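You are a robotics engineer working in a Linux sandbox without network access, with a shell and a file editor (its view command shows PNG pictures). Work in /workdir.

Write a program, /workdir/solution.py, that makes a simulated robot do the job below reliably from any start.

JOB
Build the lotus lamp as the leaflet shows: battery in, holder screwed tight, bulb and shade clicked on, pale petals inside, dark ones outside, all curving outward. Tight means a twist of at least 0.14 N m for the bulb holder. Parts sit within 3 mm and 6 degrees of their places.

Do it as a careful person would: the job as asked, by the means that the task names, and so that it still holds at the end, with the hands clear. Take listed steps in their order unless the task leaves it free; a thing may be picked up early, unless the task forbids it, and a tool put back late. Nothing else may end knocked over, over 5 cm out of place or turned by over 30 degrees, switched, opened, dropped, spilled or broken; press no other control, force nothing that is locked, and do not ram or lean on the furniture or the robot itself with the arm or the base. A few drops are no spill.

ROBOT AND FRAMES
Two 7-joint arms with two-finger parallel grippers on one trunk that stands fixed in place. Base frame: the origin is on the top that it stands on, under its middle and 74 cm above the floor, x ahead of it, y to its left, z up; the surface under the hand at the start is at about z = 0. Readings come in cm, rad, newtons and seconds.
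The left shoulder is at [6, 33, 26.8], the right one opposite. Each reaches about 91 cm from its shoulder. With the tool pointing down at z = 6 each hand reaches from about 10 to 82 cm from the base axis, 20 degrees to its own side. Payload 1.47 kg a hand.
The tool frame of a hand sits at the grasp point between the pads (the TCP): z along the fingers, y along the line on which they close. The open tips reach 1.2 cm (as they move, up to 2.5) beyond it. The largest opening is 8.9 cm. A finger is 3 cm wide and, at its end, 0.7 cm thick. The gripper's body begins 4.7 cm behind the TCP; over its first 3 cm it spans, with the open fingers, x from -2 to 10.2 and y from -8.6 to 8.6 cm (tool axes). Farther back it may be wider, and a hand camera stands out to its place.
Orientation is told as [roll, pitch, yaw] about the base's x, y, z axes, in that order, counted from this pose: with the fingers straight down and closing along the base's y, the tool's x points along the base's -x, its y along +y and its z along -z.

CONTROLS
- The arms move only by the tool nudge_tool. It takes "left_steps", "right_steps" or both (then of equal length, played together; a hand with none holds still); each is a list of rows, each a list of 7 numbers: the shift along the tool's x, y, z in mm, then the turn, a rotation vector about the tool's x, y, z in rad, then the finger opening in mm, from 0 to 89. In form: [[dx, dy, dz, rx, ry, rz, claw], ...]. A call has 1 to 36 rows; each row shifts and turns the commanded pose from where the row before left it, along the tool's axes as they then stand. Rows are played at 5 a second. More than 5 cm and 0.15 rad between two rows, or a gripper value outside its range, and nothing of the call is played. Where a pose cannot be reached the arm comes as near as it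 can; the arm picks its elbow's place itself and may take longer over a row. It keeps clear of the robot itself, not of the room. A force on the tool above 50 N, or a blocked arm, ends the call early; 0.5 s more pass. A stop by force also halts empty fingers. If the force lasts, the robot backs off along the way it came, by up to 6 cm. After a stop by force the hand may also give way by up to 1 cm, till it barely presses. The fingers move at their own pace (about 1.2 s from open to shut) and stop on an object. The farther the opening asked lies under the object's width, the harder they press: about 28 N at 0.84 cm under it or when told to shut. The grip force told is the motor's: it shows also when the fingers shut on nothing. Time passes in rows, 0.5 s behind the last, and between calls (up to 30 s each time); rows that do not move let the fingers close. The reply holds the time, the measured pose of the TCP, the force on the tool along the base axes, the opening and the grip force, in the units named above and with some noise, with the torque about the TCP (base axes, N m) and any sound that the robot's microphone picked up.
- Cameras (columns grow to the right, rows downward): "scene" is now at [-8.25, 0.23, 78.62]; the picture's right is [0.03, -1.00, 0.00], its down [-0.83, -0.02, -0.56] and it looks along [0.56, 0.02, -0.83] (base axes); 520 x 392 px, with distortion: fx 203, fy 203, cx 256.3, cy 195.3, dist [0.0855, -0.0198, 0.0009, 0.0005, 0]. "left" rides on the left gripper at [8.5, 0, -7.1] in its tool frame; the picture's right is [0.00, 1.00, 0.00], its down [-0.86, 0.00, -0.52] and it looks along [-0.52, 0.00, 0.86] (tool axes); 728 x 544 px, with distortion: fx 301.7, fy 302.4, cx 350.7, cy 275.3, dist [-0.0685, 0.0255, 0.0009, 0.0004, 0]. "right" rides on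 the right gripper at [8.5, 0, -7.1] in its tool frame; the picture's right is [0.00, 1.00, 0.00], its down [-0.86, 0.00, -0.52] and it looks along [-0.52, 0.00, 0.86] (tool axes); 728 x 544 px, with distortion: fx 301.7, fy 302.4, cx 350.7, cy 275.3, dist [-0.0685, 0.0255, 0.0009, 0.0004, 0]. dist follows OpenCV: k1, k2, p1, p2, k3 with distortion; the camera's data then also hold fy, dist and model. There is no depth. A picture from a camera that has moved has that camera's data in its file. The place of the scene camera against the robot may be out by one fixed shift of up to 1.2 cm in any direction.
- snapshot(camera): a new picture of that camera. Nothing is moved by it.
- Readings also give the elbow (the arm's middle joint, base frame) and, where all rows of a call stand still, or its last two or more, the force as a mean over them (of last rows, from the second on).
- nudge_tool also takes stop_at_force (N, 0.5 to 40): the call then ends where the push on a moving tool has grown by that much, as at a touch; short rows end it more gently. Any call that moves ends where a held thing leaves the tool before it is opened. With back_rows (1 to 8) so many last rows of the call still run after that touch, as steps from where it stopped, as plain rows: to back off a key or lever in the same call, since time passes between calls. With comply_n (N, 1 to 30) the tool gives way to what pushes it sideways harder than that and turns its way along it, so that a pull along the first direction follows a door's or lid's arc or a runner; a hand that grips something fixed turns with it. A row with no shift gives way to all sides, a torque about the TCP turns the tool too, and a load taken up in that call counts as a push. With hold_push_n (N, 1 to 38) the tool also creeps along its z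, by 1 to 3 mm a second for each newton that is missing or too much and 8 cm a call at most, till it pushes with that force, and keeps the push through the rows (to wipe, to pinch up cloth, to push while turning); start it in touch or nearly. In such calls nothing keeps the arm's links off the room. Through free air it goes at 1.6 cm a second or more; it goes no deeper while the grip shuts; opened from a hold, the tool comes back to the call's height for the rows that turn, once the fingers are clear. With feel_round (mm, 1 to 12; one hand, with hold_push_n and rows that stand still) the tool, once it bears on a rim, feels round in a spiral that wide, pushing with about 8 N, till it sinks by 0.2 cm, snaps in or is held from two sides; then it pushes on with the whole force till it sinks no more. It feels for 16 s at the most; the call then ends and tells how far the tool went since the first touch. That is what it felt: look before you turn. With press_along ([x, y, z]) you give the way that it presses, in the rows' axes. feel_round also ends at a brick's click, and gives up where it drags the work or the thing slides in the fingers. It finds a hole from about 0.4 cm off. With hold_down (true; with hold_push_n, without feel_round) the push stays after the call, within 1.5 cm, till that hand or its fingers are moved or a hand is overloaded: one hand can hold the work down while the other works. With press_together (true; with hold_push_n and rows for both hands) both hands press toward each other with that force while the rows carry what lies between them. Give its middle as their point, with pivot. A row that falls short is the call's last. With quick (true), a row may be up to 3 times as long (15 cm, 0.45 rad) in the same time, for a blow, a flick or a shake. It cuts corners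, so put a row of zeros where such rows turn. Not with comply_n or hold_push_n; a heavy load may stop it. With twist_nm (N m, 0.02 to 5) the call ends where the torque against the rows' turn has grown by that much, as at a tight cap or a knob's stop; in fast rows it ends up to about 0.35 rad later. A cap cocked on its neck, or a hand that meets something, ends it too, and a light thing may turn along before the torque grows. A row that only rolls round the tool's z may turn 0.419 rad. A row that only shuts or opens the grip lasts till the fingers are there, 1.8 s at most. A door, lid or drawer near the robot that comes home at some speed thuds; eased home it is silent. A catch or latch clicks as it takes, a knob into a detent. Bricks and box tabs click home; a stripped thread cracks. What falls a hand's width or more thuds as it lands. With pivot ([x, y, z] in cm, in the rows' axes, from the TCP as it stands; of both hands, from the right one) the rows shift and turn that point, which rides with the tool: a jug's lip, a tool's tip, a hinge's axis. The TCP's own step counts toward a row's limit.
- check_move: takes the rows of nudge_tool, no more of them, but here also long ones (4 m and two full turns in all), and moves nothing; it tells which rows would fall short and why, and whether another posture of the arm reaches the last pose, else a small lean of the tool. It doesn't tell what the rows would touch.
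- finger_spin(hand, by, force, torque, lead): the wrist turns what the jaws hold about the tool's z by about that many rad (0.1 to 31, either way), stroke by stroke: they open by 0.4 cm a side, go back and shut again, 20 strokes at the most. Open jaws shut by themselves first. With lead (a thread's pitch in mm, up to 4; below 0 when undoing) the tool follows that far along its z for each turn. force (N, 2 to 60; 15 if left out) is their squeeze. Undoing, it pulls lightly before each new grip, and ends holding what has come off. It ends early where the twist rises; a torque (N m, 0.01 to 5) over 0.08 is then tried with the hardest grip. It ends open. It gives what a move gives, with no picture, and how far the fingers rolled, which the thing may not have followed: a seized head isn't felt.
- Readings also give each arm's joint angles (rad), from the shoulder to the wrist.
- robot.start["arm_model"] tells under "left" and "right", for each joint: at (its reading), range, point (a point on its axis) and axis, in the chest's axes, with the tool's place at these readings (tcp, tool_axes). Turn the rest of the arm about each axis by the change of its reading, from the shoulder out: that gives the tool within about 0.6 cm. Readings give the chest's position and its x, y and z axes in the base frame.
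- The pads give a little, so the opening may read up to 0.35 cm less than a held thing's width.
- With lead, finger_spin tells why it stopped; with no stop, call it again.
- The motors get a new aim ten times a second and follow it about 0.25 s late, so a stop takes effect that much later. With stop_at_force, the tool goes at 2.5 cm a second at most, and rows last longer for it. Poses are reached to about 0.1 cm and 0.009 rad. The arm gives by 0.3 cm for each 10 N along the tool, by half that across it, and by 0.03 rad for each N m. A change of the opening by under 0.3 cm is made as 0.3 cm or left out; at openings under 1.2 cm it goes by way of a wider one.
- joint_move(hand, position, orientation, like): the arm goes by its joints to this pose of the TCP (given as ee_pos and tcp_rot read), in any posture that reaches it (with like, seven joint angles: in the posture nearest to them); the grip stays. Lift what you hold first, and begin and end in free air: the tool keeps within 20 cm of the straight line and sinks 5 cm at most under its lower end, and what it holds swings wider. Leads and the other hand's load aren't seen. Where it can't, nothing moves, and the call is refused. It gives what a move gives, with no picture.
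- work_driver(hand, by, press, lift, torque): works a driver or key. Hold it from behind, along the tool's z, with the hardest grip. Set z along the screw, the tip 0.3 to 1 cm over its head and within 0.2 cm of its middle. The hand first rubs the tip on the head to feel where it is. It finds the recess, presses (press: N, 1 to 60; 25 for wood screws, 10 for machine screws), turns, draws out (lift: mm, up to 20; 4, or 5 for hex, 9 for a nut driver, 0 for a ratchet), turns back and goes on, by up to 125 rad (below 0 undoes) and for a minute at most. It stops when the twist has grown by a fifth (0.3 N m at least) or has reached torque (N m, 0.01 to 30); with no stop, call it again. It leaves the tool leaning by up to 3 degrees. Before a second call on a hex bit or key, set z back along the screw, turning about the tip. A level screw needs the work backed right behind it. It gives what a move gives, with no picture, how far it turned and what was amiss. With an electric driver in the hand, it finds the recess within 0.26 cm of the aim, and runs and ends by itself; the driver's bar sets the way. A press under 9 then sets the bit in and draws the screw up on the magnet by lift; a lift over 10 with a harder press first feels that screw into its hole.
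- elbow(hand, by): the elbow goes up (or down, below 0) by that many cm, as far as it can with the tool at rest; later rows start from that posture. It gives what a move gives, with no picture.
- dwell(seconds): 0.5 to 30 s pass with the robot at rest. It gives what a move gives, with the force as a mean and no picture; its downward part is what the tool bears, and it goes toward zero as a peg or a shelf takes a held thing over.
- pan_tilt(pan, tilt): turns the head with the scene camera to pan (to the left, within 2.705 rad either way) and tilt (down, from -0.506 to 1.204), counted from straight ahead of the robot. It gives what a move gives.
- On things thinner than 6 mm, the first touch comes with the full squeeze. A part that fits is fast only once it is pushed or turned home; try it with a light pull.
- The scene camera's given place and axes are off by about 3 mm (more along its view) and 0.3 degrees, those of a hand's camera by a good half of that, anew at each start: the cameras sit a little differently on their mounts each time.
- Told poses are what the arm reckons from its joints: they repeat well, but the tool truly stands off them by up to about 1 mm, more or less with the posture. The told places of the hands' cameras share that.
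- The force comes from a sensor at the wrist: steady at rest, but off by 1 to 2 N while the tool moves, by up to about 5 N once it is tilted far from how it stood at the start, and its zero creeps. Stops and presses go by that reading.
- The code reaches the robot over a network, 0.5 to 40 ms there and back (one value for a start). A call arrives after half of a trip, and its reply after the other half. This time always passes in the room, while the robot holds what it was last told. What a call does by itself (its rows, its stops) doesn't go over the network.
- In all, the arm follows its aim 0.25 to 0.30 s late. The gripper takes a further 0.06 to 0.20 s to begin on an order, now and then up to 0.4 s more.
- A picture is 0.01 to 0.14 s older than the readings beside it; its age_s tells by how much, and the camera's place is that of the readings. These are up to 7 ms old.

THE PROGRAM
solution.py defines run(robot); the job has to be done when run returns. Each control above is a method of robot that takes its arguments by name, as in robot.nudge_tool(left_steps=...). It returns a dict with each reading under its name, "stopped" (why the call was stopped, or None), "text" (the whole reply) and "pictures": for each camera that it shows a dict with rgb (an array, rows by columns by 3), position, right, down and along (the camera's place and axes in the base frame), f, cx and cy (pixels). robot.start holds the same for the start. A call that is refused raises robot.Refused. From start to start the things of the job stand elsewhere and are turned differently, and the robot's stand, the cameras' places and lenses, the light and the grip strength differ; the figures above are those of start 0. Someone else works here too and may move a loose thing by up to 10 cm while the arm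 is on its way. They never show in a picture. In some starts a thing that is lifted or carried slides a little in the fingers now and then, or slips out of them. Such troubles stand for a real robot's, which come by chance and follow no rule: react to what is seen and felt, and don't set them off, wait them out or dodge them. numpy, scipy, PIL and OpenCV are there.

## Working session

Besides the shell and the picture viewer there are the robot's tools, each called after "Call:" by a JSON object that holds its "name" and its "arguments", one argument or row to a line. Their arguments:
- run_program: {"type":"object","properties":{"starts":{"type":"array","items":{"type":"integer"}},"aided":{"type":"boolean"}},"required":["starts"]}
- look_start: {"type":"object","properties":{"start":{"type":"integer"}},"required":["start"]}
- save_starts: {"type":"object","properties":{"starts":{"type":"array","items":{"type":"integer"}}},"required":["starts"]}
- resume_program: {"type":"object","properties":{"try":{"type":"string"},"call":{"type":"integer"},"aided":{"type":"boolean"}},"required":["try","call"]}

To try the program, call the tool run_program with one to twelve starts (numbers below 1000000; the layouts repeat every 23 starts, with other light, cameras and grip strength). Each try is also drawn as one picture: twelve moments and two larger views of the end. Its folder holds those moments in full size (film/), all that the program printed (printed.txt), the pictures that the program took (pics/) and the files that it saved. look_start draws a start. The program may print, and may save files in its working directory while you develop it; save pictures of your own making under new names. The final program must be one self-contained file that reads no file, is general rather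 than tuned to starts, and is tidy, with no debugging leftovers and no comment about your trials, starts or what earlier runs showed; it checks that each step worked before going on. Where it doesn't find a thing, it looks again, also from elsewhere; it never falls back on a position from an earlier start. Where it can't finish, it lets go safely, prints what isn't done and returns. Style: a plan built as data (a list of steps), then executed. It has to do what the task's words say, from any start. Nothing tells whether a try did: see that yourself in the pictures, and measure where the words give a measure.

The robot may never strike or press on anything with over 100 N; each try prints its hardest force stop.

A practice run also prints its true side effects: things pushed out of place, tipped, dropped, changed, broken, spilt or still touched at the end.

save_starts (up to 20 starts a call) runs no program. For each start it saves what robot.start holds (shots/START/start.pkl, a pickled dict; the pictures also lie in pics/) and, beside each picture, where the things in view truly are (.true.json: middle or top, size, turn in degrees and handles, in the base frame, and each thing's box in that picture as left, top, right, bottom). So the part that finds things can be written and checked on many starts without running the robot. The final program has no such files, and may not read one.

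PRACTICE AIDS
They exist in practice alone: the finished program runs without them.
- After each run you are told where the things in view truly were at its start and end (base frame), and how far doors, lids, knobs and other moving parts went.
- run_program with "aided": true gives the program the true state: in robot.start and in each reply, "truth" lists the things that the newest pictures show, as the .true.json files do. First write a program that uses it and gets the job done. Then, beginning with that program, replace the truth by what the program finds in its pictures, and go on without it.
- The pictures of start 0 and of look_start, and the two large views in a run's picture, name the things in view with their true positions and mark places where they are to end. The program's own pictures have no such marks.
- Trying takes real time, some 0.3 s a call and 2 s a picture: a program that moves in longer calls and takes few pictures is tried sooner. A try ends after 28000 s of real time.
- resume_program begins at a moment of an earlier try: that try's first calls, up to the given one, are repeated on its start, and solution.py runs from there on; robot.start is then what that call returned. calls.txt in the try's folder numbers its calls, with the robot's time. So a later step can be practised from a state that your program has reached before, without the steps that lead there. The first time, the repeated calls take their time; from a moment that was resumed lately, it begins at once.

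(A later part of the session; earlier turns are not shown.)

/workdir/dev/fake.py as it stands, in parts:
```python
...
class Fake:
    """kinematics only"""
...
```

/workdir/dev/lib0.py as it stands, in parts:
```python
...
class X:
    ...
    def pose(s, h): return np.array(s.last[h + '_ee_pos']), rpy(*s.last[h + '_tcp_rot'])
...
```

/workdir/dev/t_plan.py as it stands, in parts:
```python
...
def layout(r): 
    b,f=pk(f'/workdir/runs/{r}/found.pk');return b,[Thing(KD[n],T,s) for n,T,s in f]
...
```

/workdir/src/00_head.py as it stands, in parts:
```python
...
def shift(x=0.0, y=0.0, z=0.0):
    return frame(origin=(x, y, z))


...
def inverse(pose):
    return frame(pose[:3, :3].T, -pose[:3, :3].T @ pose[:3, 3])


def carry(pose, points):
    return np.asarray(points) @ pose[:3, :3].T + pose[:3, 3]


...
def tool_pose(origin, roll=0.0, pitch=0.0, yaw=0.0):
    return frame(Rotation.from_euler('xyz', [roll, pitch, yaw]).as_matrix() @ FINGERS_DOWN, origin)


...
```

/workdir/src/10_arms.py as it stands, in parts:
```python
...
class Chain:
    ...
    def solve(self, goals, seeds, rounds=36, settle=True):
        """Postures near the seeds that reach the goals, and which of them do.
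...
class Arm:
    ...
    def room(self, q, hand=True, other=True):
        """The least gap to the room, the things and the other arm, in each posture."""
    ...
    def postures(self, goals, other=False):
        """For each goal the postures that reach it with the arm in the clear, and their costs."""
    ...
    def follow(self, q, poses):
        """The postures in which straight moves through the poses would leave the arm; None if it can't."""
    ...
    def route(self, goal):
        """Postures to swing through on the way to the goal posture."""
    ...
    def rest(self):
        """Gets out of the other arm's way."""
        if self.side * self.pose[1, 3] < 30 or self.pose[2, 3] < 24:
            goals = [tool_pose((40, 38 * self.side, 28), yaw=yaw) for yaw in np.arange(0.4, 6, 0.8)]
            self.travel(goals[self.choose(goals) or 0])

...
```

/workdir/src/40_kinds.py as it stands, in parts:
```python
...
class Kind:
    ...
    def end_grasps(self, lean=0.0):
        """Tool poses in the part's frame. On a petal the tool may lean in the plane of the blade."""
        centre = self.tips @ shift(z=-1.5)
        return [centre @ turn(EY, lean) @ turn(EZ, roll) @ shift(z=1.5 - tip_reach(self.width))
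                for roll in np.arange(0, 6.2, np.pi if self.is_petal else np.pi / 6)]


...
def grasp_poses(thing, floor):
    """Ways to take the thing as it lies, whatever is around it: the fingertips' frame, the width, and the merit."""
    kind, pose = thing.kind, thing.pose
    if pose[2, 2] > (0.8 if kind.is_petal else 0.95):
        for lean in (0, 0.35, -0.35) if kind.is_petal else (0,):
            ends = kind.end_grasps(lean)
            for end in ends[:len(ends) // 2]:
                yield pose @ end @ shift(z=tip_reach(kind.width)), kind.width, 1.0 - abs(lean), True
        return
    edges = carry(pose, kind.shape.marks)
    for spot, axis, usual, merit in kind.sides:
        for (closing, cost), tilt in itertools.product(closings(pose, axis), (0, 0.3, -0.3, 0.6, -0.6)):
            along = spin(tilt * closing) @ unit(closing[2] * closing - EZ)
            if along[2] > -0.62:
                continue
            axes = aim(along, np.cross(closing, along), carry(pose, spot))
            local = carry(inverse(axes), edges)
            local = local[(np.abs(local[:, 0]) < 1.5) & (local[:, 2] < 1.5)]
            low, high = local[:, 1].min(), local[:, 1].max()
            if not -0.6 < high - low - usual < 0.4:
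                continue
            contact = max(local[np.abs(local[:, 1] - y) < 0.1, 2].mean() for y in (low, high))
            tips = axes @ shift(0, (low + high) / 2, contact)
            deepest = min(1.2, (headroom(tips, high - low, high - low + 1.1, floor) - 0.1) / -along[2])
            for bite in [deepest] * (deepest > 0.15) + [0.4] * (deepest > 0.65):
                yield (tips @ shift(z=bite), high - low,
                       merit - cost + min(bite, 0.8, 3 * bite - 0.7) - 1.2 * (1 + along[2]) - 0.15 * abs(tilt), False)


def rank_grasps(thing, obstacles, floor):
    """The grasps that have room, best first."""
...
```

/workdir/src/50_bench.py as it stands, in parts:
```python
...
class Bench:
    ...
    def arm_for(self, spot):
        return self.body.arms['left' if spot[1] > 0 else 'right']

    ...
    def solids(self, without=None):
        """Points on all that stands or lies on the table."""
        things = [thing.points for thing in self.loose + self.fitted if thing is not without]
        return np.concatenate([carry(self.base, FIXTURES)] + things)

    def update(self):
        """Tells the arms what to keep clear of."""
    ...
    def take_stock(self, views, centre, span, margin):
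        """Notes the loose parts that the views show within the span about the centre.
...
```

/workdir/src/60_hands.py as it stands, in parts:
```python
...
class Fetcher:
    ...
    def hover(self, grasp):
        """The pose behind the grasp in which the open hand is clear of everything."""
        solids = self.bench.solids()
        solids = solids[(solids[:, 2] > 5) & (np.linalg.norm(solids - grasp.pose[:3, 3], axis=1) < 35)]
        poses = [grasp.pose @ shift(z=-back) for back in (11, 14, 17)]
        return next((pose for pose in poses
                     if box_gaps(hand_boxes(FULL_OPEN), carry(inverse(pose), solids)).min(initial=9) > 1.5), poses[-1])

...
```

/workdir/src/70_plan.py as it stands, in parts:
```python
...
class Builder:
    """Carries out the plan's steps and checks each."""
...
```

```bash
cd /workdir; cat dev/off.py dev/devlib.py dev/fake.py dev/t_plan.py dev/t_gr.py dev/t_g2.py mk.sh
```

```text
"""offline helpers: loads src/*.py"""
import glob,pickle,sys,time,json
for _f in sorted(glob.glob('/workdir/src/*.py')): exec(compile(open(_f).read(),_f,'exec'))
from scipy.optimize import least_squares
np.set_printoptions(precision=2,suppress=True,linewidth=180)
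def pk(f): return pickle.load(open(f,'rb'))
def vw(f,mount=np.eye(4),cut=328):
    v=View(pk('/workdir/runs/'+f+'.pkl'),mount); v.free[cut:]=0; v.framed=v.free; v.name=f; return v
def dpose(d): return frame(spin(d[3:6]),d[:3])
def show(v,items,half=(90,70),sc=2,c=None):
    if c is None: c=v.project(carry(items[0][1],items[0][0].middle))
    x0,y0=np.clip(np.array(c)-half,0,np.array([728,544])-2*np.array(half)).astype(int)
    im=cv2.resize(v.rgb[y0:y0+2*half[1],x0:x0+2*half[0],::-1],None,fx=sc,fy=sc,interpolation=cv2.INTER_CUBIC)
    for it in items:
        for u in (outline(v,it[0],it[1])[1]-[x0,y0]+.5)*sc-.5: cv2.circle(im,(int(u[0]*16),int(u[1]*16)),12,it[2] if len(it)>2 else (0,255,0),-1,cv2.LINE_AA,4)
    return im
def mont(ims,cols,out='a'):
    h=max(i.shape[0] for i in ims);w=max(i.shape[1] for i in ims)
    ims=[cv2.copyMakeBorder(i,0,h-i.shape[0],0,w-i.shape[1],0) for i in ims]
    while len(ims)%cols: ims.append(np.zeros_like(ims[0]))
    cv2.imwrite(f'/workdir/v/{out}.png',np.vstack([np.hstack(ims[i:i+cols]) for i in range(0,len(ims),cols)]))
def fit_shape(make,x,sig,groups,iters=(8,6,4,3,2,2,2),psig=(3,3,3,.5,.5,.5)):
    """groups: [(pose,[views])]; returns x, poses"""
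    x=np.array(x,float);x0=x.copy();poses=[g[0] for g in groups];n=len(x)
    for reach in iters:
        sh=make(x);obs=[];(ed,shr)=sh.mark_edges;mid=shift(*sh.middle)
        for gi,(g,T) in enumerate(zip(groups,poses)):
            for v in g[1]:
                m,p,nr,mat=outline(v,sh,T)
                if len(m)==0: continue
                m=cKDTree(sh.marks).query(m)[1]
                d,w=find_edges(v,p,nr,mat,reach);obs.append((gi,v,ed[m],shr[m],p+d[:,None]*nr,nr,w))
        def res(y):
            P=make(y[:n]).points;r=[]
            for gi,v,e,s,t,nr,w in obs:
                T=poses[gi]@mid@dpose(y[n+6*gi:])@inverse(mid);r.append(w*((v.project(carry(T,P[e[:,0]]*(1-s)+P[e[:,1]]*s))-t)*nr).sum(1))
            return np.r_[np.concatenate(r),.3*(y[:n]-x0)/sig,.3*y[n:]/np.tile(psig,len(poses))]
        s=least_squares(res,np.r_[x,np.zeros(6*len(poses))],loss='cauchy',f_scale=reach/4,max_nfev=12);x=s.x[:n]
        poses=[T@mid@dpose(s.x[n+6*i:])@inverse(mid) for i,T in enumerate(poses)]
    print(np.round(x,2).tolist(),'med',np.median(abs(s.fun)))
    return x,poses
def tri(vs,uvs):
    A=np.zeros((3,3));b=np.zeros(3)
    for v,uv in zip(vs,uvs):
        d=v.rays([uv])[0];M=np.eye(3)-np.outer(d,d);A+=M;b+=M@v.place
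    return np.linalg.solve(A,b)
def lv(f,w=None,w2=None):
    d=pk(f if f.startswith('/') else '/workdir/runs/'+f+'.pkl');v=View.__new__(View);v.__dict__.update(d);v.tint=np.zeros(3,np.float32) if 'tint' not in d else d['tint']
    if 'hands' not in d:
        v.framed=np.zeros_like(v.free);v.framed[5:495,5:-5]=1;v.hands=[];v.slack=.06;v.add_hand(v.tool,w or 8.9,True)
        if w2: v.add_hand(v.other,w2,False)
    v.name=f;return v
def metas(run):
    out=[]
    with open(f'/workdir/runs/{run}/views.pk','rb') as f:
        while True:
            try: out.append(pickle.load(f))
            except Exception: break
    fs=sorted(glob.glob(f'/workdir/runs/{run}/pics/*.json'),key=lambda f:int(f.split('/')[-1].split('_')[0]));fs=[f for f in fs if 'true' not in f and '/000_' not in f]
    i=0
    for m in out:
        for j in range(i,len(fs)):
            if m['cam'] in fs[j][-11:] and np.abs(np.subtract(json.load(open(fs[j]))['position'],m['told'][:3,3])).max()<.02: m['file']=fs[j][:-4]+'png';i=j+1;break
    return out
def mkview(run,m,off=0):
    v=View.__new__(View);v.__dict__.update(m);v.free=cv2.imdecode(m['png'],0);v.framed=np.zeros_like(v.free);v.framed[5:495,5:-5]=1
    v.rgb=np.ascontiguousarray(cv2.imread(m['file'])[...,::-1]);return v
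def survey(run,n=23):
    ms=metas(run)[:n];vs=[mkview(run,m) for m in ms]
    try: base,cal=pk(f'/workdir/runs/{run}/cal.pk')
    except FileNotFoundError: return None,vs,[]
    if run.startswith('021'):
        try: base,cal=pk(f'/workdir/runs/{run}/cal2.pk')
        except FileNotFoundError:
            base[2,3]=0;c={h:calibrate(base,[v for v in vs[:6] if v.cam==h]) for h in('left','right')};base=blend(c['left'][0],c['right'][0],.5)
            cal={h:(m,(base-b)[:3,3]) for h,(b,m) in c.items()};pickle.dump((base,cal),open(f'/workdir/runs/{run}/cal2.pk','wb'));print(cal['left'][1],base[:3,3])
        for v in vs: v.pose=shift(*cal[v.cam][1])@v.told@cal[v.cam][0]
    for v in vs: v.balance(carry(base,BOARD))
    tr={}
    for m in ms:
        for t in m['truth'] or []: tr[(t['name'],round(t['centre'][0]),round(t['centre'][1]))]=t
    out=[]
    for t in tr.values():
        if not any(t['name']==o['name'] and np.linalg.norm(np.subtract(t['centre'],o['centre']))<.3 for o in out): out.append(t)
    return base,vs,out
RUNS=[f'021_start{s}' for s in(1,4,7,12,13,19)]

# ======== development aids (not part of the final program)
import sys, time, pickle, warnings, traceback, resource
warnings.filterwarnings('ignore')
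np.set_printoptions(precision=2, suppress=True, linewidth=170)
class Spy:
    """Logs every call to log.txt."""
    def __init__(s, robot):
        s.r = robot; s.start = robot.start; s.Refused = robot.Refused; s.n = 0; s.truth = None
        s.out = sys.stdout; sys.stdout = open('log.txt', 'w', buffering=1)
    def __getattr__(s, name):
        f = getattr(s.r, name)
        def g(**k):
            s.n += 1
            try: r = f(**k)
            except s.Refused as e:
                print(f'#{s.n} {name} REFUSED {e}'); raise
            s.truth = r.get('truth')
            if name == 'snapshot': print(f'#{s.n} snap {k["camera"]} cpu{time.process_time():.0f}'); return r
            if 'clock' not in r: return r
            hs = [h for h in ('left', 'right') if h + '_steps' in k or k.get('hand') == h]
            opt = {a: b for a, b in k.items() if not a.endswith('_steps') and a not in ('hand', 'position', 'orientation', 'like')}
            extra = [l for l in r['text'].split('\n') if not l.startswith(('left_', 'right_', 'chest', 'head', 'clock', 'left joints', 'right joints', 'truth'))]
            print(f'#{s.n} t{r["clock"]} {name[:5]}', *[f'{h[0].upper()} {r[h+"_ee_pos"]} {r[h+"_tcp_rot"]} F{r[h+"_wrist_force"]} w{r[h+"_gripper_width"]} g{r[h+"_gripper_force"]}' + (f' q{np.round(r[h+"_joint angles"],1)}' if name=='joint_move' else '') for h in hs], opt or '', ' | '.join(extra)[:330])
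            s.last = r
            return r
        return g
_look = Arm.look
def _saved_look(self):
    v = _look(self); r = self.body.robot
    meta = {k: x for k, x in v.__dict__.items() if k not in ('rgb', 'free', 'framed')}
    meta.update(n=r.n, cam=self.name, tool=self.pose, width=self.width, truth=r.truth, png=cv2.imencode('.png', v.free)[1])
    v.n = r.n
    with open('views.pk', 'ab') as f: pickle.dump(meta, f)
    return v
Arm.look = _saved_look
from off import *
class Fake:
    """kinematics only"""
    class Refused(Exception): pass
    def __init__(s,n,verbose=True):
        s.start=pk(f'/workdir/shots/{n}/start.pkl');s.r=dict(s.start);s.b=Body(s);s.t=0;s.v=verbose;s.cmd={h:a.pose for h,a in s.b.arms.items()};s.calls=0
    def set(s,h,q,T):
        s.r=dict(s.r);s.cmd[h]=T;s.r[h+'_joint angles']=q;s.r[h+'_ee_pos']=T[:3,3];s.r[h+'_tcp_rot']=Rotation.from_matrix(T[:3,:3]@FINGERS_DOWN).as_euler('xyz');s.r['stopped']=None;s.calls+=1
    def joint_move(s,hand,position,orientation,like):
        q=np.array(like);dt=.9+np.max(abs(q-s.r[hand+'_joint angles'])*[1.4,1.4,1.4,1.4,1,1,1]);s.t+=dt;s.set(hand,q,tool_pose(position,*orientation))
        if s.v:print(f'{s.t:.0f} J',hand[0],np.array(position),q)
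        return s.r
    def nudge_tool(s,left_steps=None,right_steps=None,**k):
        h='left' if left_steps else 'right';rows=left_steps or right_steps;T=s.cmd[h];q=np.array(s.r[h+'_joint angles'])[None];ch=s.b.arms[h].chain
        for r in rows:
            T=T@frame(spin(r[3:6]),np.array(r[:3])/10);q,ok=ch.solve(T,q,4,False)
        s.t+=.5+.2*len(rows);s.set(h,q[0],T);s.r[h+'_gripper_width']=rows[-1][6]/10
        if s.v:print(f'{s.t:.0f} n',h[0],T[:3,3],q[0],'' if ok[0] else 'SHORT')
        return s.r
    def snapshot(s,camera):
        p=dict(s.start['pictures'][camera]);C=s.cmd[camera]@CAMERA;p.update(position=C[:3,3],right=C[:3,0],down=C[:3,1],along=C[:3,2]);return {'pictures':{camera:p}}
if __name__=='__main__':
    for n in(0,1):
        f=Fake(n,n==1);body=Body(f);b=Bench(body);b.base=shift(44,-3 if n==0 else 2);b.update();t=time.time();vs=b.survey();print(len(vs),f.t,time.time()-t)
        g=lattice((24,68,12),(-52,52,27),(2,0,1));g[:,1]+=b.base[1,3];print(sum((v.sees(g)&(np.linalg.norm(g-v.place,axis=1)<38)).astype(int) for v in vs).reshape(12,27)[::-1,::-1])
import glob,pickle,sys,time
exec(open('/workdir/dev/off.py').read());exec(open('/workdir/dev/fake.py').read().replace('from off import *','').split("if __name__")[0])
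KD={k.name:k for k in KINDS}
def layout(r): 
    b,f=pk(f'/workdir/runs/{r}/found.pk');return b,[Thing(KD[n],T,s) for n,T,s in f]
settle=lambda t,*a,**k:Thing(t.kind,t.pose,.8);fit_in_hand=settle;filled=lambda *a:(1,.9)
Bench.follow_base=lambda s,v:None;Bench.surprising=lambda *a:False;Bench.before=lambda s,v,t:v;View.behind=lambda s,t:s;View.balance=lambda s,b:None
def _stock(s,*a): s.fresh=s.surveyed=True;s.update()
Bench.take_stock=_stock
Arm.holds=property(lambda s:s.held is not None)
def _sq(arm,kind,width): arm.grip(width);return True
Fetcher.squeeze=staticmethod(_sq)
def _spin(s,**k): s.r=dict(s.r,stopped='torque asked');s.t+=80;return s.r
Fake.finger_spin=_spin
_t=Builder.touch
def _touch(s,*a): _t(s,*a);s.body.snaps+=1;return 0
Builder.touch=_touch
_p=Fetcher.pick
def _pick(s,arm,thing,g):
    print(f'   pick {arm.name[0]} {thing.kind.name} {thing.middle.round(0)} w{g.width:.1f}/{g.opening:.1f} at {inverse(g.hold)[:3,3].round(1)} tilt {np.arccos(-g.pose[2,2]):.2f} m{g.merit:.2f} t{s.bench.body.robot.t:.0f} cpu{time.process_time():.0f}') if V else 0
    G.append(g.merit);return _p(s,arm,thing,g)
Fetcher.pick=_pick
V='v' in sys.argv
for r in sys.argv[1:]:
    if r=='v':continue
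    G=[];c0=time.process_time();n=int(r.split('start')[1]);f=Fake(n%23,False);B=Builder(f);B.bench.base,B.bench.loose=layout(r);B.bench.take_stock()
    for st in PLAN:
        if not B.carry_out(st):break
    B.stand_down();print(r,len(B.done),'t',round(f.t),'calls',f.calls,'cpu',round(time.process_time()-c0),'picks',len(G),'worst merits',np.sort(G)[:4])
exec(open('/workdir/dev/t_plan.py').read().split("V='v' in")[0])
for r in sys.argv[1:]:
    n=int(r.split('start')[1]);f=Fake(n%23,False);B=Builder(f);b=B.bench;b.base,b.loose=layout(r);b.take_stock();allt=list(b.loose)
    for a in b.arms:a.rest()
    for th in allt:
        b.loose=[th];b.fitted=[Thing(s.kind,b.base@s.seat) for s in PLAN[:{PALE_KIND:4,DARK_KIND:12}.get(th.kind,0)]];b.update()
        gs=rank_grasps(th,b.solids(th),b.floor);g2=[g for g in gs if g.by_end or next(second_grasps(th.kind,g),None) is not None]
        s=''
        for a in b.arms:
            if g2:
                c=a.postures([g.pose for g in g2])[1].min(1);ok=[i for i in np.flatnonzero(np.isfinite(c))];s+=f' {a.name[0]} {len(ok)}'
                w=next((j for j,i in enumerate(ok[:12]) if a.way(B.fetcher.hover(g2[i]),[g2[i].pose]) is not None),None)
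                if w is not None: s+=f' way#{w} m{g2[ok[w]].merit:.2f} c{c[ok[w]]:.1f}'
        print(th.kind.name[:5],carry(inverse(b.base),th.middle).round(0),th.pose[:3,2].round(1),len(gs),len(g2),s)
exec(open('/workdir/dev/t_plan.py').read().split("V='v' in")[0])
for r in RUNS:
    f=Fake(0,False);B=Builder(f);b=B.bench;b.base,L=layout(r)
    for th in L:
        if th.kind.is_petal and th.pose[2,2]<.8:
            n=len(rank_grasps(th,b.solids(),b.floor));sh=th.kind.shape
            if n<12:
                P=carry(th.pose,[(0,0,.4),*[sh.section(.4)[:3,3]+s*sh.half_width*EX for s in(-1,1)],sh.section(1)[:3,3]])
                print(r[9:],th.kind.name[:4],carry(inverse(b.base),th.middle).round(0),n,'roll %.2f'%np.arcsin(th.pose[2,0]),'tab,edges,tip z',(P[:,2]-b.floor(P)).round(2),'low',(th.points[:,2]-b.floor(th.points)).min().round(2))
#!/bin/bash
cd /workdir; cat "$@" > solution.py; python3 -m py_compile solution.py
```

```bash
cd /workdir; python3 - <<'E'
p='src/40_kinds.py';s=open(p).read()
s=s.replace("for bite in [deepest] * (deepest > 0.15) + [0.4] * (deepest > 0.65):","for bite in [bite for bite, need in ((deepest, 0.15), (0.4, 0.65)) if deepest > need]:")
open(p,'w').write(s)
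E
cd dev; (timeout 550 python3 t_plan.py 021_start1 021_start4 021_start7 > /tmp/p1.txt 2>&1 &) ; timeout 550 python3 t_plan.py 021_start12 021_start13 021_start19; sleep 20; cat /tmp/p1.txt
```

```text
dark petal in socket 1: the right hand finds no way to the lamp
dark petal in socket 1: the right hand finds no way to the lamp
dark petal in socket 1: the right hand finds no way to the lamp
dark petal in socket 1: the right hand finds no way to the lamp
dark petal in socket 1: the right hand finds no way to the lamp
dark petal in socket 1: the right hand finds no way to the lamp
dark petal in socket 1: the right hand finds no way to the lampTraceback (most recent call last):
  File "/workdir/dev/t_plan.py", line 29, in <module>
    B.stand_down();print(r,len(B.done),'t',round(f.t),'calls',f.calls,'cpu',round(time.process_time()-c0),'picks',len(G),'worst merits',np.sort(G)[:4])
    ~~~~~~~~~~~~^^
  File "/workdir/src/70_plan.py", line 213, in stand_down
    self.fetcher.put_down(arm)
    ~~~~~~~~~~~~~~~~~~~~~^^^^^
  File "/workdir/src/60_hands.py", line 210, in put_down
    arm.travel(shift(z=12) @ goals[best], [goals[best]])
    ~~~~~~~~~~^^^^^^^^^^^^^^^^^^^^^^^^^^^^^^^^^^^^^^^^^^
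  File "/workdir/src/10_arms.py", line 246, in travel
    raise Trouble(f'the {self.name} arm finds no way to {goal[:3, 3].round()}')
Trouble: the right arm finds no way to [ 60. -27.  20.]
```

```bash
cd /workdir/dev; cat /tmp/p1.txt; ps aux | grep t_plan | head; nproc; free -m
```

```text
agent     4369  0.0  0.0   7696  3216 ?        S    10:26   0:00 timeout 550 python3 t_plan.py 021_start1 021_start4 021_start7
agent     4395  0.0  0.0   4320  2596 ?        S    10:26   0:00 grep t_plan
2
               total        used        free      shared  buff/cache   available
Mem:            3984         379        3548          13         277        3605
Swap:              0           0           0
```

```bash
cd /workdir/dev; timeout 550 python3 t_plan.py v 021_start12 2>&1 | cut -c1-200; cat /tmp/p1.txt
```

```text
   pick r battery [ 41. -33.   3.] w3.0/4.4 at [0.  0.  4.4] tilt 0.01 m2.12 t2 cpu1
   pick r holder [ 61. -25.   3.] w4.8/6.2 at [ 0.  -0.   3.9] tilt 0.00 m2.12 t29 cpu1
   pick l bulb [60.  2.  2.] w1.6/3.0 at [-1.7 -0.   0.3] tilt 0.00 m1.66 t136 cpu2
   pick l shade [61. 34.  3.] w4.5/5.9 at [-1.1 -0.   0.4] tilt 0.00 m2.02 t178 cpu4
   pick r pale petal [ 51. -11.   2.] w1.6/3.0 at [-0.   1.5 -0. ] tilt 0.01 m2.27 t219 cpu7
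   pick r pale petal [ 40. -12.   2.] w4.4/5.8 at [-0.  -0.3  6.7] tilt 0.01 m1.60 t258 cpu8
   pick r pale petal [59. -3.  2.] w1.6/3.0 at [-0.   1.7  0.4] tilt 0.31 m2.03 t296 cpu10
   pick r pale petal [ 41. -23.   2.] w4.4/5.2 at [0.  3.  7.7] tilt 0.02 m1.34 t334 cpu11
   pick r pale petal [ 27. -29.   1.] w1.9/3.3 at [-0.4  1.4  0.2] tilt 0.30 m1.90 t373 cpu12
   pick r pale petal [ 30. -25.   2.] w4.4/5.8 at [0.  3.2 6. ] tilt 0.30 m1.67 t417 cpu15
   pick r pale petal [ 55. -40.   1.] w2.0/3.4 at [-0.8  1.4 -0.6] tilt 0.00 m1.34 t457 cpu16
   pick r pale petal [ 48. -37.   1.] w4.7/6.1 at [0.1 3.8 7. ] tilt 0.00 m0.89 t498 cpu18
   pick l dark petal [59. 12.  2.] w1.7/3.1 at [ 0.2 -2.2  0.6] tilt 0.00 m1.41 t535 cpu20
dark petal in socket 1: the right hand finds no way to the lamp
dark petal in socket 1: the right hand finds no way to the lamp
dark petal in socket 1: the right hand finds no way to the lamp
   pick l dark petal [38. 20.  3.] w1.8/3.2 at [-0.8 -1.3  1.1] tilt 0.00 m1.58 t593 cpu23
dark petal in socket 1: the right hand finds no way to the lamp
dark petal in socket 1: the right hand finds no way to the lamp
dark petal in socket 1: the right hand finds no way to the lamp
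   pick r dark petal [ 60. -12.   5.] w0.6/1.9 at [ 0.   4.1 11.6] tilt 0.80 m2.12 t648 cpu27
dark petal in socket 1: the right hand finds no way to the lamp
Traceback (most recent call last):
  File "/workdir/dev/t_plan.py", line 29, in <module>
    B.stand_down();print(r,len(B.done),'t',round(f.t),'calls',f.calls,'cpu',round(time.process_time()-c0),'picks',len(G),'worst merits',np.sort(G)[:4])
    ~~~~~~~~~~~~^^
  File "/workdir/src/70_plan.py", line 213, in stand_down
    self.fetcher.put_down(arm)
    ~~~~~~~~~~~~~~~~~~~~~^^^^^
  File "/workdir/src/60_hands.py", line 210, in put_down
    arm.travel(shift(z=12) @ goals[best], [goals[best]])
    ~~~~~~~~~~^^^^^^^^^^^^^^^^^^^^^^^^^^^^^^^^^^^^^^^^^^
  File "/workdir/src/10_arms.py", line 246, in travel
    raise Trouble(f'the {self.name} arm finds no way to {goal[:3, 3].round()}')
Trouble: the right arm finds no way to [ 60. -27.  20.]
```

```bash
cd /workdir/dev; cat /tmp/p1.txt; cat > t_sock.py <<'E'
exec(open('/workdir/dev/t_plan.py').read().split("V='v' in")[0])
for r in ('021_start12','021_start13'):
    n=int(r.split('start')[1]);f=Fake(n%23,False);B=Builder(f);b=B.bench;b.base,L=layout(r);b.loose=[];b.take_stock();print(b.base[:3,3])
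    for a in b.arms:a.rest()
    for i,st in enumerate(PLAN[4:],4):
        s=f'{st.title:26}'
        for a in b.arms:
            for end in st.kind.end_grasps():
                goals=[b.base@st.seat@shift(0,so,h)@end for h,so in((0,0),(3,0),(6,st.standoff),(9,st.standoff),(13,st.standoff))]
                c=a.postures(goals)[1].min(1);s+=' | '+' '.join('%3.1f'%x for x in c)
        print(s)
E
python3 t_sock.py
```

```text
holder screwed tight: no holder can be grasped
holder screwed tight: no holder can be grasped
pale petal in socket 8: no pale petal can be grasped
pale petal in socket 8: no pale petal can be grasped
pale petal in socket 8: no pale petal can be grasped
pale petal in socket 8: no pale petal can be grasped
pale petal in socket 8: no pale petal can be grasped
pale petal in socket 8: no pale petal can be grasped
pale petal in socket 8: no pale petal can be grasped
021_start1 11 t 800 calls 469 cpu 33 picks 12 worst merits [1.52 1.54 1.67 1.84]
pale petal in socket 4: no pale petal can be grasped
pale petal in socket 4: no pale petal can be grasped
pale petal in socket 4: no pale petal can be grasped
pale petal in socket 4: no pale petal can be grasped
pale petal in socket 4: no pale petal can be grasped
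pale petal in socket 4: no pale petal can be grasped
pale petal in socket 4: no pale petal can be grasped
021_start4 9 t 599 calls 344 cpu 30 picks 9 worst merits [1.1  1.23 1.9  1.97]
dark petal in socket 7: the left hand finds no way to the lamp
dark petal in socket 7: the left hand finds no way to the lamp
dark petal in socket 7: the left hand finds no way to the lamp
dark petal in socket 7: the left hand finds no way to the lamp
dark petal in socket 7: the left hand finds no way to the lamp
dark petal in socket 7: the left hand finds no way to the lamp
dark petal in socket 7: the left hand finds no way to the lamp
021_start7 15 t 743 calls 432 cpu 37 picks 18 worst merits [0.33 0.54 0.69 1.38]
[44.06  1.96 -0.01]
pale petal in socket 1     | 0.0 0.0 0.0 0.0 0.0 | 0.0 0.0 0.0 0.0 0.0 | 0.0 0.0 0.0 0.0 0.0 | 0.0 0.0 0.0 0.0 0.0
pale petal in socket 3     | 0.0 0.0 0.0 0.0 0.0 | 0.4 0.2 0.1 0.1 0.0 | 0.0 0.0 0.0 0.0 0.0 | 0.0 0.0 0.0 0.0 0.0
pale petal in socket 5     | 0.0 0.0 0.0 0.0 0.0 | 0.0 0.0 0.0 0.0 0.0 | 0.0 0.0 0.0 0.0 0.0 | 0.0 0.0 0.0 0.0 0.0
pale petal in socket 7     | 0.0 0.0 0.0 0.0 0.0 | 0.0 0.0 0.0 0.0 0.0 | 0.0 0.0 0.0 0.0 0.0 | 0.0 0.0 0.0 0.0 0.0
pale petal in socket 2     | 0.0 0.0 0.0 0.0 0.0 | 0.1 0.1 0.2 0.2 0.2 | 0.1 0.0 0.0 0.0 0.0 | 0.1 0.0 0.0 0.0 0.0
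pale petal in socket 4     | 0.0 0.0 0.0 0.0 0.0 | 0.0 0.0 0.0 0.0 0.0 | 0.0 0.0 0.0 0.0 0.0 | 0.6 0.7 1.1 1.3 1.6
pale petal in socket 6     | 0.6 1.2 1.5 2.1 2.8 | 0.0 0.0 0.0 0.0 0.0 | 0.0 0.0 0.0 0.0 0.0 | 0.0 0.0 0.0 0.0 0.0
pale petal in socket 8     | 0.0 0.0 0.0 0.0 0.0 | 0.0 0.0 0.0 0.0 0.0 | 0.1 0.2 0.2 0.2 0.3 | 0.0 0.0 0.0 0.0 0.0
dark petal in socket 1     | 0.0 0.0 0.0 0.0 0.0 | 0.0 0.0 0.0 0.0 0.0 | 0.1 0.1 2.8 inf inf | 0.1 0.1 2.7 inf inf
dark petal in socket 3     | 0.0 0.0 0.0 0.0 0.0 | 0.0 0.0 0.0 0.0 0.0 | 0.0 0.0 0.0 0.0 0.0 | 0.0 0.0 0.0 0.0 0.0
dark petal in socket 5     | 1.1 1.1 0.8 0.7 0.6 | 0.0 0.0 0.0 0.0 0.0 | 0.0 0.0 0.0 0.0 0.0 | 0.0 0.0 0.0 0.0 0.0
dark petal in socket 7     | 0.1 0.1 0.1 0.1 0.6 | 0.1 0.1 0.1 0.1 0.6 | 0.4 0.5 0.5 0.6 0.6 | 0.0 0.0 0.0 0.0 0.0
dark petal in socket 2     | 0.0 0.0 0.0 0.0 0.0 | 0.4 0.4 0.5 0.5 0.4 | 0.1 0.1 1.1 inf inf | 0.1 0.1 1.1 inf inf
dark petal in socket 4     | 0.0 0.0 0.0 0.0 0.0 | 0.0 0.0 0.0 0.0 0.0 | 0.0 0.0 0.0 0.0 0.0 | 0.4 0.5 1.2 1.6 2.5
dark petal in socket 6     | 0.0 0.0 0.0 0.0 0.0 | 0.0 0.0 0.0 0.0 0.0 | 0.0 0.0 0.0 0.0 0.0 | 0.0 0.0 0.0 0.0 0.0
dark petal in socket 8     | 0.1 0.1 0.1 0.2 inf | 0.1 0.1 0.1 0.2 inf | 0.0 0.0 0.0 0.0 0.0 | 0.0 0.0 0.0 0.0 0.0
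[43.99  2.09 -0.  ]
pale petal in socket 1     | 0.0 0.0 0.0 0.0 0.0 | 0.0 0.0 0.0 0.0 0.0 | 0.0 0.0 0.0 0.0 0.0 | 0.0 0.0 0.0 0.0 0.0
pale petal in socket 3     | 0.0 0.0 0.0 0.0 0.0 | 0.4 0.2 0.1 0.1 0.0 | 0.0 0.0 0.0 0.0 0.0 | 0.0 0.0 0.0 0.0 0.0
pale petal in socket 5     | 0.0 0.0 0.0 0.0 0.0 | 0.0 0.0 0.0 0.0 0.0 | 0.0 0.0 0.0 0.0 0.0 | 0.0 0.0 0.0 0.0 0.0
pale petal in socket 7     | 0.0 0.0 0.0 0.0 0.0 | 0.0 0.0 0.0 0.0 0.0 | 0.0 0.0 0.0 0.0 0.0 | 0.0 0.0 0.0 0.0 0.0
pale petal in socket 2     | 0.0 0.0 0.0 0.0 0.0 | 0.1 0.1 0.2 0.2 0.2 | 0.1 0.0 0.0 0.0 0.0 | 0.1 0.0 0.0 0.0 0.0
pale petal in socket 4     | 0.0 0.0 0.0 0.0 0.0 | 0.0 0.0 0.0 0.0 0.0 | 0.0 0.0 0.0 0.0 0.0 | 0.6 0.7 1.1 1.3 1.6
pale petal in socket 6     | 0.6 1.2 1.5 2.0 2.8 | 0.0 0.0 0.0 0.0 0.0 | 0.0 0.0 0.0 0.0 0.0 | 0.0 0.0 0.0 0.0 0.0
pale petal in socket 8     | 0.0 0.0 0.0 0.0 0.0 | 0.0 0.0 0.0 0.0 0.0 | 0.1 0.2 0.2 0.2 0.3 | 0.0 0.0 0.0 0.0 0.0
dark petal in socket 1     | 0.0 0.0 0.0 0.0 0.0 | 0.0 0.0 0.0 0.0 0.0 | 0.1 0.1 2.8 inf inf | 0.1 0.1 2.8 inf inf
dark petal in socket 3     | 0.0 0.0 0.0 0.0 0.0 | 0.0 0.0 0.0 0.0 0.0 | 0.0 0.0 0.0 0.0 0.0 | 0.0 0.0 0.0 0.0 0.0
dark petal in socket 5     | 1.1 1.1 0.7 0.6 0.6 | 0.0 0.0 0.0 0.0 0.0 | 0.0 0.0 0.0 0.0 0.0 | 0.0 0.0 0.0 0.0 0.0
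dark petal in socket 7     | 0.1 0.1 0.1 0.1 0.5 | 0.1 0.1 0.1 0.1 0.5 | 0.5 0.5 0.5 0.6 0.6 | 0.0 0.0 0.0 0.0 0.0
dark petal in socket 2     | 0.0 0.0 0.0 0.0 0.0 | 0.4 0.5 0.5 0.5 0.4 | 0.1 0.1 1.1 inf inf | 0.1 0.1 1.1 inf inf
dark petal in socket 4     | 0.0 0.0 0.0 0.0 0.0 | 0.0 0.0 0.0 0.0 0.0 | 0.0 0.0 0.0 0.0 0.0 | 0.4 0.5 1.2 1.6 2.5
dark petal in socket 6     | 0.0 0.0 0.0 0.0 0.0 | 0.0 0.0 0.0 0.0 0.0 | 0.0 0.0 0.0 0.0 0.0 | 0.0 0.0 0.0 0.0 0.0
dark petal in socket 8     | 0.1 0.1 0.1 0.2 inf | 0.1 0.1 0.1 0.2 inf | 0.0 0.0 0.0 0.0 0.0 | 0.0 0.0 0.0 0.0 0.0
```

```bash
cd /workdir/dev; python3 t_gr.py 021_start1 021_start4; python3 t_g2.py
```

```text
dark  [ 6. 28.  7.] [-0. -0.  1.] 6 6  l 6 way#0 m2.12 c0.0 r 2 way#0 m1.87 c0.1
dark  [-4. 24.  2.] [-0.1 -0.9  0.4] 22 15  l 15 way#0 m0.53 c0.0 r 3
dark  [-12.  43.   1.] [0.3 0.9 0.3] 46 38  l 38 way#6 m1.62 c0.4 r 1
dark  [12. 19.  3.] [-0.5  0.6  0.6] 194 100  l 100 way#0 m2.24 c0.0 r 49 way#0 m2.24 c0.1
dark  [-13.  31.   2.] [0.3 0.9 0.4] 49 35  l 35 way#0 m2.17 c2.1 r 15 way#10 m0.48 c0.6
dark  [-13.  18.   4.] [-0.7  0.4  0.6] 60 49  l 49 way#0 m2.11 c0.5 r 49 way#0 m2.11 c0.1
dark  [ 5. 40.  2.] [-0.9  0.1  0.4] 118 80  l 80 way#0 m1.98 c0.1 r 0
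dark  [-2. 44.  1.] [0.4 0.9 0.2] 110 88  l 88 way#0 m2.27 c0.1 r 0
pale  [18. -8.  2.] [-0.5  0.8 -0.3] 176 146  l 81 way#0 m2.07 c0.5 r 144 way#0 m2.27 c0.1
pale  [ 15. -34.   1.] [-0.9  0.4 -0.3] 137 113  l 0 r 105 way#0 m2.23 c1.1
pale  [  8. -12.   2.] [-0.6  0.7 -0.3] 137 132  l 96 way#0 m2.07 c0.6 r 131 way#0 m2.27 c0.0
pale  [  4. -24.   2.] [-0.2 -0.9 -0.3] 103 88  l 38 way#0 m1.46 c0.7 r 88 way#0 m1.52 c0.0
pale  [ 19. -22.   2.] [ 0.2  0.9 -0.3] 176 146  l 0 r 146 way#0 m2.27 c0.1
pale  [  4. -32.   1.] [ 1.  -0.  -0.3] 79 71  l 6 r 71 way#0 m1.81 c0.4
pale  [ -6. -13.   2.] [-0.6  0.7 -0.3] 139 119  l 115 way#0 m2.27 c0.5 r 119 way#0 m2.27 c0.0
pale  [-17. -27.   1.] [-0.1 -0.9 -0.3] 3 2  l 2 r 2
shade [14. 25.  3.] [ 1. -0. -0.] 105 93  l 91 way#0 m1.93 c0.2 r 10 way#0 m1.51 c0.8
bulb [13.  4.  2.] [0.3 0.9 0.1] 12 4  l 4 way#0 m1.54 c0.1 r 4 way#0 m1.54 c0.1
holde [-14. -38.   3.] [ 0. -0.  1.] 12 12  l 0 r 12
batte [  4. -44.   1.] [-0.1 -1.  -0. ] 8 8  l 0 r 8 way#0 m1.84 c0.1
dark  [-2. 36.  7.] [-0. -0.  1.] 6 6  l 6 way#0 m2.12 c0.4 r 2
dark  [19. 42.  1.] [0.2 1.  0.2] 118 94  l 92 way#0 m2.27 c0.2 r 0
dark  [-17.  33.   1.] [-0.3  0.9  0.3] 80 72  l 37 way#0 m2.12 c1.3 r 18
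dark  [-6. 13.  2.] [-0.6 -0.7  0.4] 26 24  l 24 way#0 m2.14 c0.1 r 24 way#0 m2.14 c0.1
dark  [ 2. 40.  2.] [-0.9  0.1  0.4] 30 17  l 17 way#0 m1.65 c0.1 r 0
dark  [-12.  43.   1.] [0.9 0.3 0.4] 26 26  l 8 way#1 m1.17 c0.4 r 0
dark  [ 7. 25.  4.] [ 0.4 -0.8  0.5] 286 170  l 170 way#0 m1.80 c0.1 r 0
dark  [11. 20.  3.] [-1.  -0.2 -0.2] 270 171  l 170 way#0 m1.96 c0.0 r 29 way#0 m1.85 c0.2
pale  [ 16. -17.   2.] [-0.4  0.9 -0.3] 148 124  l 15 way#0 m1.58 c0.9 r 124 way#0 m2.27 c0.1
pale  [  3. -40.   1.] [ 0.1  1.  -0.2] 86 81  l 0 r 45 way#0 m2.05 c0.1
pale  [-13. -35.   2.] [ 0.1  1.  -0.3] 168 140  l 51 r 136 way#3 m1.97 c1.9
pale  [16. 10.  2.] [ 0.8 -0.5 -0.3] 138 123  l 115 way#0 m2.27 c0.0 r 64 way#0 m2.27 c0.4
pale  [ -9. -13.   2.] [ 0.3  0.9 -0.3] 70 55  l 55 way#0 m1.93 c0.0 r 55 way#0 m1.93 c0.0
pale  [ 11. -17.   2.] [-0.9  0.4 -0.2] 92 81  l 36 way#0 m1.86 c0.6 r 81 way#0 m2.00 c0.1
pale  [ -1. -17.   2.] [ 0.8 -0.6 -0.1] 121 88  l 75 way#0 m1.90 c0.0 r 88 way#0 m1.90 c0.0
pale  [  4. -14.   2.] [-0.   1.  -0.3] 190 171  l 155 way#0 m1.80 c0.1 r 171 way#0 m1.80 c0.0
shade [ 5. 10.  3.] [-0.9  0.3  0. ] 34 32  l 32 way#0 m1.93 c0.1 r 14 way#5 m0.71 c0.1
bulb [16. -6.  2.] [0.3 0.9 0.1] 12 4  l 4 way#0 m2.02 c0.3 r 4 way#0 m2.02 c0.1
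holde [ 19. -27.   3.] [ 0. -0.  1.] 12 12  l 0 r 12 way#0 m2.12 c0.1
batte [ -7. -36.   3.] [0. 0. 1.] 12 12  l 0 r 12 way#0 m2.12 c0.2
1 pale [-17. -27.   1.] 3 roll 0.38 tab,edges,tip z [1.79 0.29 1.04 0.16] low -0.09
7 pale [ -2. -33.   2.] 6 roll 0.44 tab,edges,tip z [1.27 0.39 2.27 1.1 ] low 0.17
13 pale [-15. -23.   2.] 4 roll 0.01 tab,edges,tip z [0.79 0.46 1.38 1.38] low 0.18
```

```bash
cd /workdir/dev; cat > t_w.py <<'E'
exec(open('/workdir/dev/t_plan.py').read().split("V='v' in")[0])
r=sys.argv[1];pos=np.array(eval(sys.argv[2]))
n=int(r.split('start')[1]);f=Fake(n%23,False);B=Builder(f);b=B.bench;b.base,b.loose=layout(r);b.take_stock();allt=list(b.loose)
for a in b.arms:a.rest()
th=min(allt,key=lambda t:np.linalg.norm(carry(inverse(b.base),t.middle)[:2]-pos))
if len(sys.argv)>3: b.loose=[th];b.update()
print(th.kind.name,th.middle,b.base[:3,3])
gs=rank_grasps(th,b.solids(th),b.floor);a=b.arm_for(th.middle)
for g in gs[:12]:
    H=B.fetcher.hover(g);print('m%.2f w%.1f'%(g.merit,g.width),g.pose[:3,3],g.pose[:3,2],g.pose[:3,0],'hover',H[:3,3])
    (q,),(c,)=a.postures([H],True)
    for i in np.argsort(c)[:3]:
        if np.isfinite(c[i]):
            p=a.follow(q[i],[g.pose]);print('   ',q[i],'%.1f'%c[i],'follow',None if p is None else (p[-1],a.room(p,False,False).min().round(1)),'route',a.route(q[i]) is not None)
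E
python3 t_w.py 021_start1 "(-14,-38)"; python3 t_w.py 021_start1 "(-17,-27)" 1
```

```text
holder [ 30.27 -35.55   2.95] [44.06  2.02 -0.01]
m2.12 w4.8 [ 30.28 -35.55   4.89] [-0.  0. -1.] [-0.87  0.5   0.  ] hover [ 30.3  -35.58  15.89]
m2.12 w4.8 [ 30.28 -35.55   4.89] [-0.  0. -1.] [ 0.5  -0.87 -0.  ] hover [ 30.3  -35.58  15.89]
m2.12 w4.8 [ 30.28 -35.55   4.89] [-0.  0. -1.] [-0.5  -0.87 -0.  ] hover [ 30.3  -35.58  15.89]
m2.12 w4.8 [ 30.28 -35.55   4.89] [-0.  0. -1.] [ 1. -0. -0.] hover [ 30.3  -35.58  15.89]
m2.12 w4.8 [ 30.28 -35.55   4.89] [-0.  0. -1.] [-1.  0.  0.] hover [ 30.3  -35.58  15.89]
m2.12 w4.8 [ 30.28 -35.55   4.89] [-0.  0. -1.] [-0. -1. -0.] hover [ 30.3  -35.58  15.89]
m2.12 w4.8 [ 30.28 -35.55   4.89] [-0.  0. -1.] [0. 1. 0.] hover [ 30.3  -35.58  15.89]
m2.12 w4.8 [ 30.28 -35.55   4.89] [-0.  0. -1.] [0.5  0.87 0.  ] hover [ 30.3  -35.58  15.89]
m2.12 w4.8 [ 30.28 -35.55   4.89] [-0.  0. -1.] [-0.87 -0.5   0.  ] hover [ 30.3  -35.58  15.89]
m2.12 w4.8 [ 30.28 -35.55   4.89] [-0.  0. -1.] [ 0.87  0.5  -0.  ] hover [ 30.3  -35.58  15.89]
m2.12 w4.8 [ 30.28 -35.55   4.89] [-0.  0. -1.] [ 0.87 -0.5  -0.  ] hover [ 30.3  -35.58  15.89]
m2.12 w4.8 [ 30.28 -35.55   4.89] [-0.  0. -1.] [-0.5   0.87  0.  ] hover [ 30.3  -35.58  15.89]
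pale petal [ 27.12 -25.32   0.94] [44.06  2.02 -0.01]
m0.50 w1.6 [ 27.14 -21.11   3.51] [ 0.43  0.47 -0.77] [-0.   -0.85 -0.53] hover [ 22.38 -26.3   11.95]
m0.11 w1.9 [ 28.05 -20.66   3.78] [-0.    0.3  -0.96] [ 0.   -0.96 -0.3 ] hover [ 28.06 -23.91  14.29]
m-0.09 w1.9 [ 28.05 -20.66   3.78] [-0.    0.3  -0.96] [-0.    0.96  0.3 ] hover [ 28.06 -23.91  14.29]
```

```bash
cd /workdir/dev; cat > t_w2.py <<'E'
exec(open('/workdir/dev/t_plan.py').read().split("V='v' in")[0])
r='021_start1'
n=int(r.split('start')[1]);f=Fake(n%23,False);B=Builder(f);b=B.bench;b.base,b.loose=layout(r);b.take_stock();allt=list(b.loose)
for a in b.arms:a.rest()
a=b.body.arms['right'];print(a.chain.low,a.chain.high);print(a.chain.points)
for z in (5,10,16,22):
  for yaw in (np.pi,):
    g=tool_pose((30.3,-35.5,z),yaw=yaw)
    seeds=np.array(a.SEEDS);q,ok=a.chain.solve(np.repeat(g[None],len(seeds),0),seeds)
    print(z,yaw);print(np.c_[q,ok,a.room(q,False,False)][[0,4]])
for base in (2,-3):
  b.base=shift(44,base);b.loose=[];b.update()
  for z in (4,10,15):
    print(base,z)
    for x in range(34,20,-2):
        gs=[tool_pose((x,y,z),yaw=np.pi) for y in range(-50,0,3)];print(x,' '.join('%4.1f'%c for c in a.postures(gs)[1].min(1)))
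E
python3 t_w2.py
```

```text
[ 0.1  -1.92 -2.95  0.55 -2.95 -1.56 -2.95] [2.95 1.96 2.95 3.06 2.95 3.01 2.95]
[[  5.99 -33.01  26.8 ]
 [  5.99 -33.01  26.8 ]
 [  3.1  -48.62  51.43]
 [  7.52 -46.5   53.3 ]
 [ 35.77 -25.69  51.96]
 [ 35.77 -25.69  51.96]
 [ 41.47 -20.6   42.29]]
5 3.141592653589793
[[ 0.52 -0.51 -0.82  3.   -0.66  0.61  0.34  1.    6.25]
 [ 0.89 -0.88 -1.26  2.94 -1.12  0.95  0.66  1.   -4.8 ]]
10 3.141592653589793
[[ 0.52 -0.76 -0.74  2.95 -0.63  0.91  0.36  1.    2.18]
 [ 0.87 -1.1  -1.08  2.9  -0.99  1.23  0.65  1.   -7.  ]]
16 3.141592653589793
[[ 0.52 -0.91 -0.61  2.85 -0.51  1.16  0.34  1.   -0.72]
 [ 0.9  -1.2  -0.89  2.8  -0.82  1.43  0.64  1.   -7.93]]
22 3.141592653589793
[[ 0.5  -0.94 -0.48  2.71 -0.4   1.33  0.3   1.   -1.68]
 [ 0.92 -1.19 -0.74  2.67 -0.67  1.55  0.61  1.   -7.55]]
2 4
34  inf  0.3  0.5  0.6  0.8  0.9  0.9  0.8  0.7  0.5  0.3  0.1  0.0  0.0  0.0  0.0  0.0
32  inf  0.6  0.8  1.1  1.2  1.4  1.4  1.4  1.2  0.9  0.6  0.3  0.1  0.0  0.0  0.0  0.0
30  inf  1.2  1.2  1.5  1.8  1.9  2.1  2.0  1.8  1.5  1.0  0.7  0.4  0.2  0.0  0.0  0.0
28  inf  inf  inf  2.7  2.6  inf  inf  inf  2.4  1.5  1.7  1.0  0.7  0.5  0.4  0.4  0.3
26  inf  inf  inf  inf  inf  inf  inf  inf  1.4  1.4  2.6  1.5  1.2  0.7  0.7  1.3  1.1
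24  inf  inf  inf  inf  inf  inf  inf  1.3  1.3  1.4  inf  2.3  4.1  1.2  2.0  1.6  1.5
22  inf  inf  inf  inf  inf  inf  1.8  1.6  1.4  1.8  inf  inf  inf  inf  inf  inf  inf
2 10
34  inf  0.5  0.3  0.4  0.5  0.5  0.6  0.5  0.4  0.3  0.1  0.0  0.0  0.0  0.0  0.0  0.0
32  inf  inf  0.9  0.7  0.8  0.9  1.0  0.9  0.8  0.6  0.4  0.2  0.0  0.0  0.0  0.0  0.0
30  inf  inf  inf  inf  inf  1.8  1.6  1.5  1.3  1.0  0.7  0.4  0.1  0.0  0.0  0.0  0.0
28  inf  inf  inf  inf  inf  inf  inf  2.5  2.0  1.6  1.2  0.7  0.4  0.1  0.0  0.0  0.0
26  inf  inf  inf  inf  inf  inf  inf  inf  inf  1.2  1.3  1.2  0.7  0.3  0.0  0.0  0.0
24  inf  inf  inf  inf  inf  inf  inf  inf  1.2  1.2  1.2  1.3  1.3  0.7  0.2  0.1  0.1
22  inf  inf  inf  inf  inf  inf  inf  1.8  1.2  1.2  1.2  1.3  1.3  1.2  0.4  0.2  0.3
2 15
34  inf  0.7  0.3  0.2  0.2  0.2  0.2  0.2  0.1  0.1  0.0  0.0  0.0  0.0  0.0  0.0  0.0
32  inf  inf  inf  inf  1.0  0.8  0.6  0.4  0.3  0.2  0.1  0.0  0.0  0.0  0.0  0.0  0.0
30  inf  inf  inf  inf  inf  inf  inf  1.2  0.7  0.5  0.3  0.1  0.0  0.0  0.0  0.0  0.0
28  inf  inf  inf  inf  inf  inf  inf  inf  1.6  0.9  0.6  0.3  0.1  0.0  0.0  0.0  0.0
26  inf  inf  inf  inf  inf  inf  inf  inf  inf  1.7  0.9  0.5  0.2  0.1  0.0  0.0  0.0
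24  inf  inf  inf  inf  inf  inf  inf  inf  inf  1.2  1.2  0.9  0.5  0.2  0.0  0.0  0.0
22  inf  inf  inf  inf  inf  inf  inf  inf  inf  1.5  1.2  1.2  0.7  0.3  0.1  0.0  0.0
-3 4
34  0.2  0.3  0.5  0.6  0.8  0.8  0.8  0.8  0.7  0.5  0.3  0.1  0.0  0.0  0.0  0.0  0.0
32  0.4  0.6  0.8  1.0  1.2  1.4  1.4  1.2  1.1  0.9  0.6  0.3  0.1  0.0  0.0  0.0  0.0
30  0.6  0.9  1.2  1.4  1.7  1.9  2.1  2.0  1.5  1.3  1.0  0.7  0.4  0.2  0.1  0.0  0.0
28  0.9  1.2  1.7  2.1  2.4  2.6  2.6  2.5  2.4  1.5  1.4  1.0  0.7  0.5  0.4  0.4  0.3
26  inf  inf  inf  inf  inf  inf  inf  inf  1.4  1.4  2.3  1.7  0.9  0.7  0.7  1.3  1.1
24  inf  inf  inf  inf  inf  inf  inf  1.3  1.6  1.7  3.1  6.3  1.5  1.2  2.0  1.6  1.5
22  inf  inf  inf  inf  inf  inf  1.8  1.8  inf  inf  inf  inf  inf  inf  inf  inf  inf
-3 10
34  0.3  0.3  0.3  0.4  0.5  0.5  0.6  0.5  0.4  0.3  0.1  0.0  0.0  0.0  0.0  0.0  0.0
32  0.3  0.4  0.6  0.7  0.8  0.9  1.0  0.9  0.8  0.6  0.4  0.2  0.0  0.0  0.0  0.0  0.0
30  inf  inf  inf  inf  inf  1.8  1.5  1.5  1.3  1.0  0.7  0.4  0.1  0.0  0.0  0.0  0.0
28  inf  inf  inf  inf  inf  inf  inf  2.3  1.9  1.6  1.2  0.7  0.4  0.1  0.0  0.0  0.0
26  inf  inf  inf  inf  inf  inf  inf  inf  2.6  1.2  1.3  1.2  0.6  0.3  0.0  0.0  0.0
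24  inf  inf  inf  inf  inf  inf  inf  inf  1.2  1.2  1.2  1.3  0.9  0.5  0.2  0.1  0.1
22  inf  inf  inf  inf  inf  inf  inf  1.4  1.2  1.2  1.2  1.3  1.3  0.7  0.4  0.2  0.3
-3 15
34  0.3  0.3  0.3  0.2  0.2  0.2  0.2  0.2  0.1  0.1  0.0  0.0  0.0  0.0  0.0  0.0  0.0
32  inf  inf  inf  inf  1.0  0.8  0.5  0.4  0.3  0.2  0.1  0.0  0.0  0.0  0.0  0.0  0.0
30  inf  inf  inf  inf  inf  inf  inf  0.9  0.6  0.5  0.3  0.1  0.0  0.0  0.0  0.0  0.0
28  inf  inf  inf  inf  inf  inf  inf  inf  1.1  0.8  0.5  0.3  0.1  0.0  0.0  0.0  0.0
26  inf  inf  inf  inf  inf  inf  inf  inf  inf  1.2  0.9  0.5  0.2  0.1  0.0  0.0  0.0
24  inf  inf  inf  inf  inf  inf  inf  inf  inf  1.2  1.2  0.8  0.5  0.2  0.0  0.0  0.0
22  inf  inf  inf  inf  inf  inf  inf  inf  1.2  1.2  1.2  1.2  0.7  0.3  0.1  0.0  0.0
```

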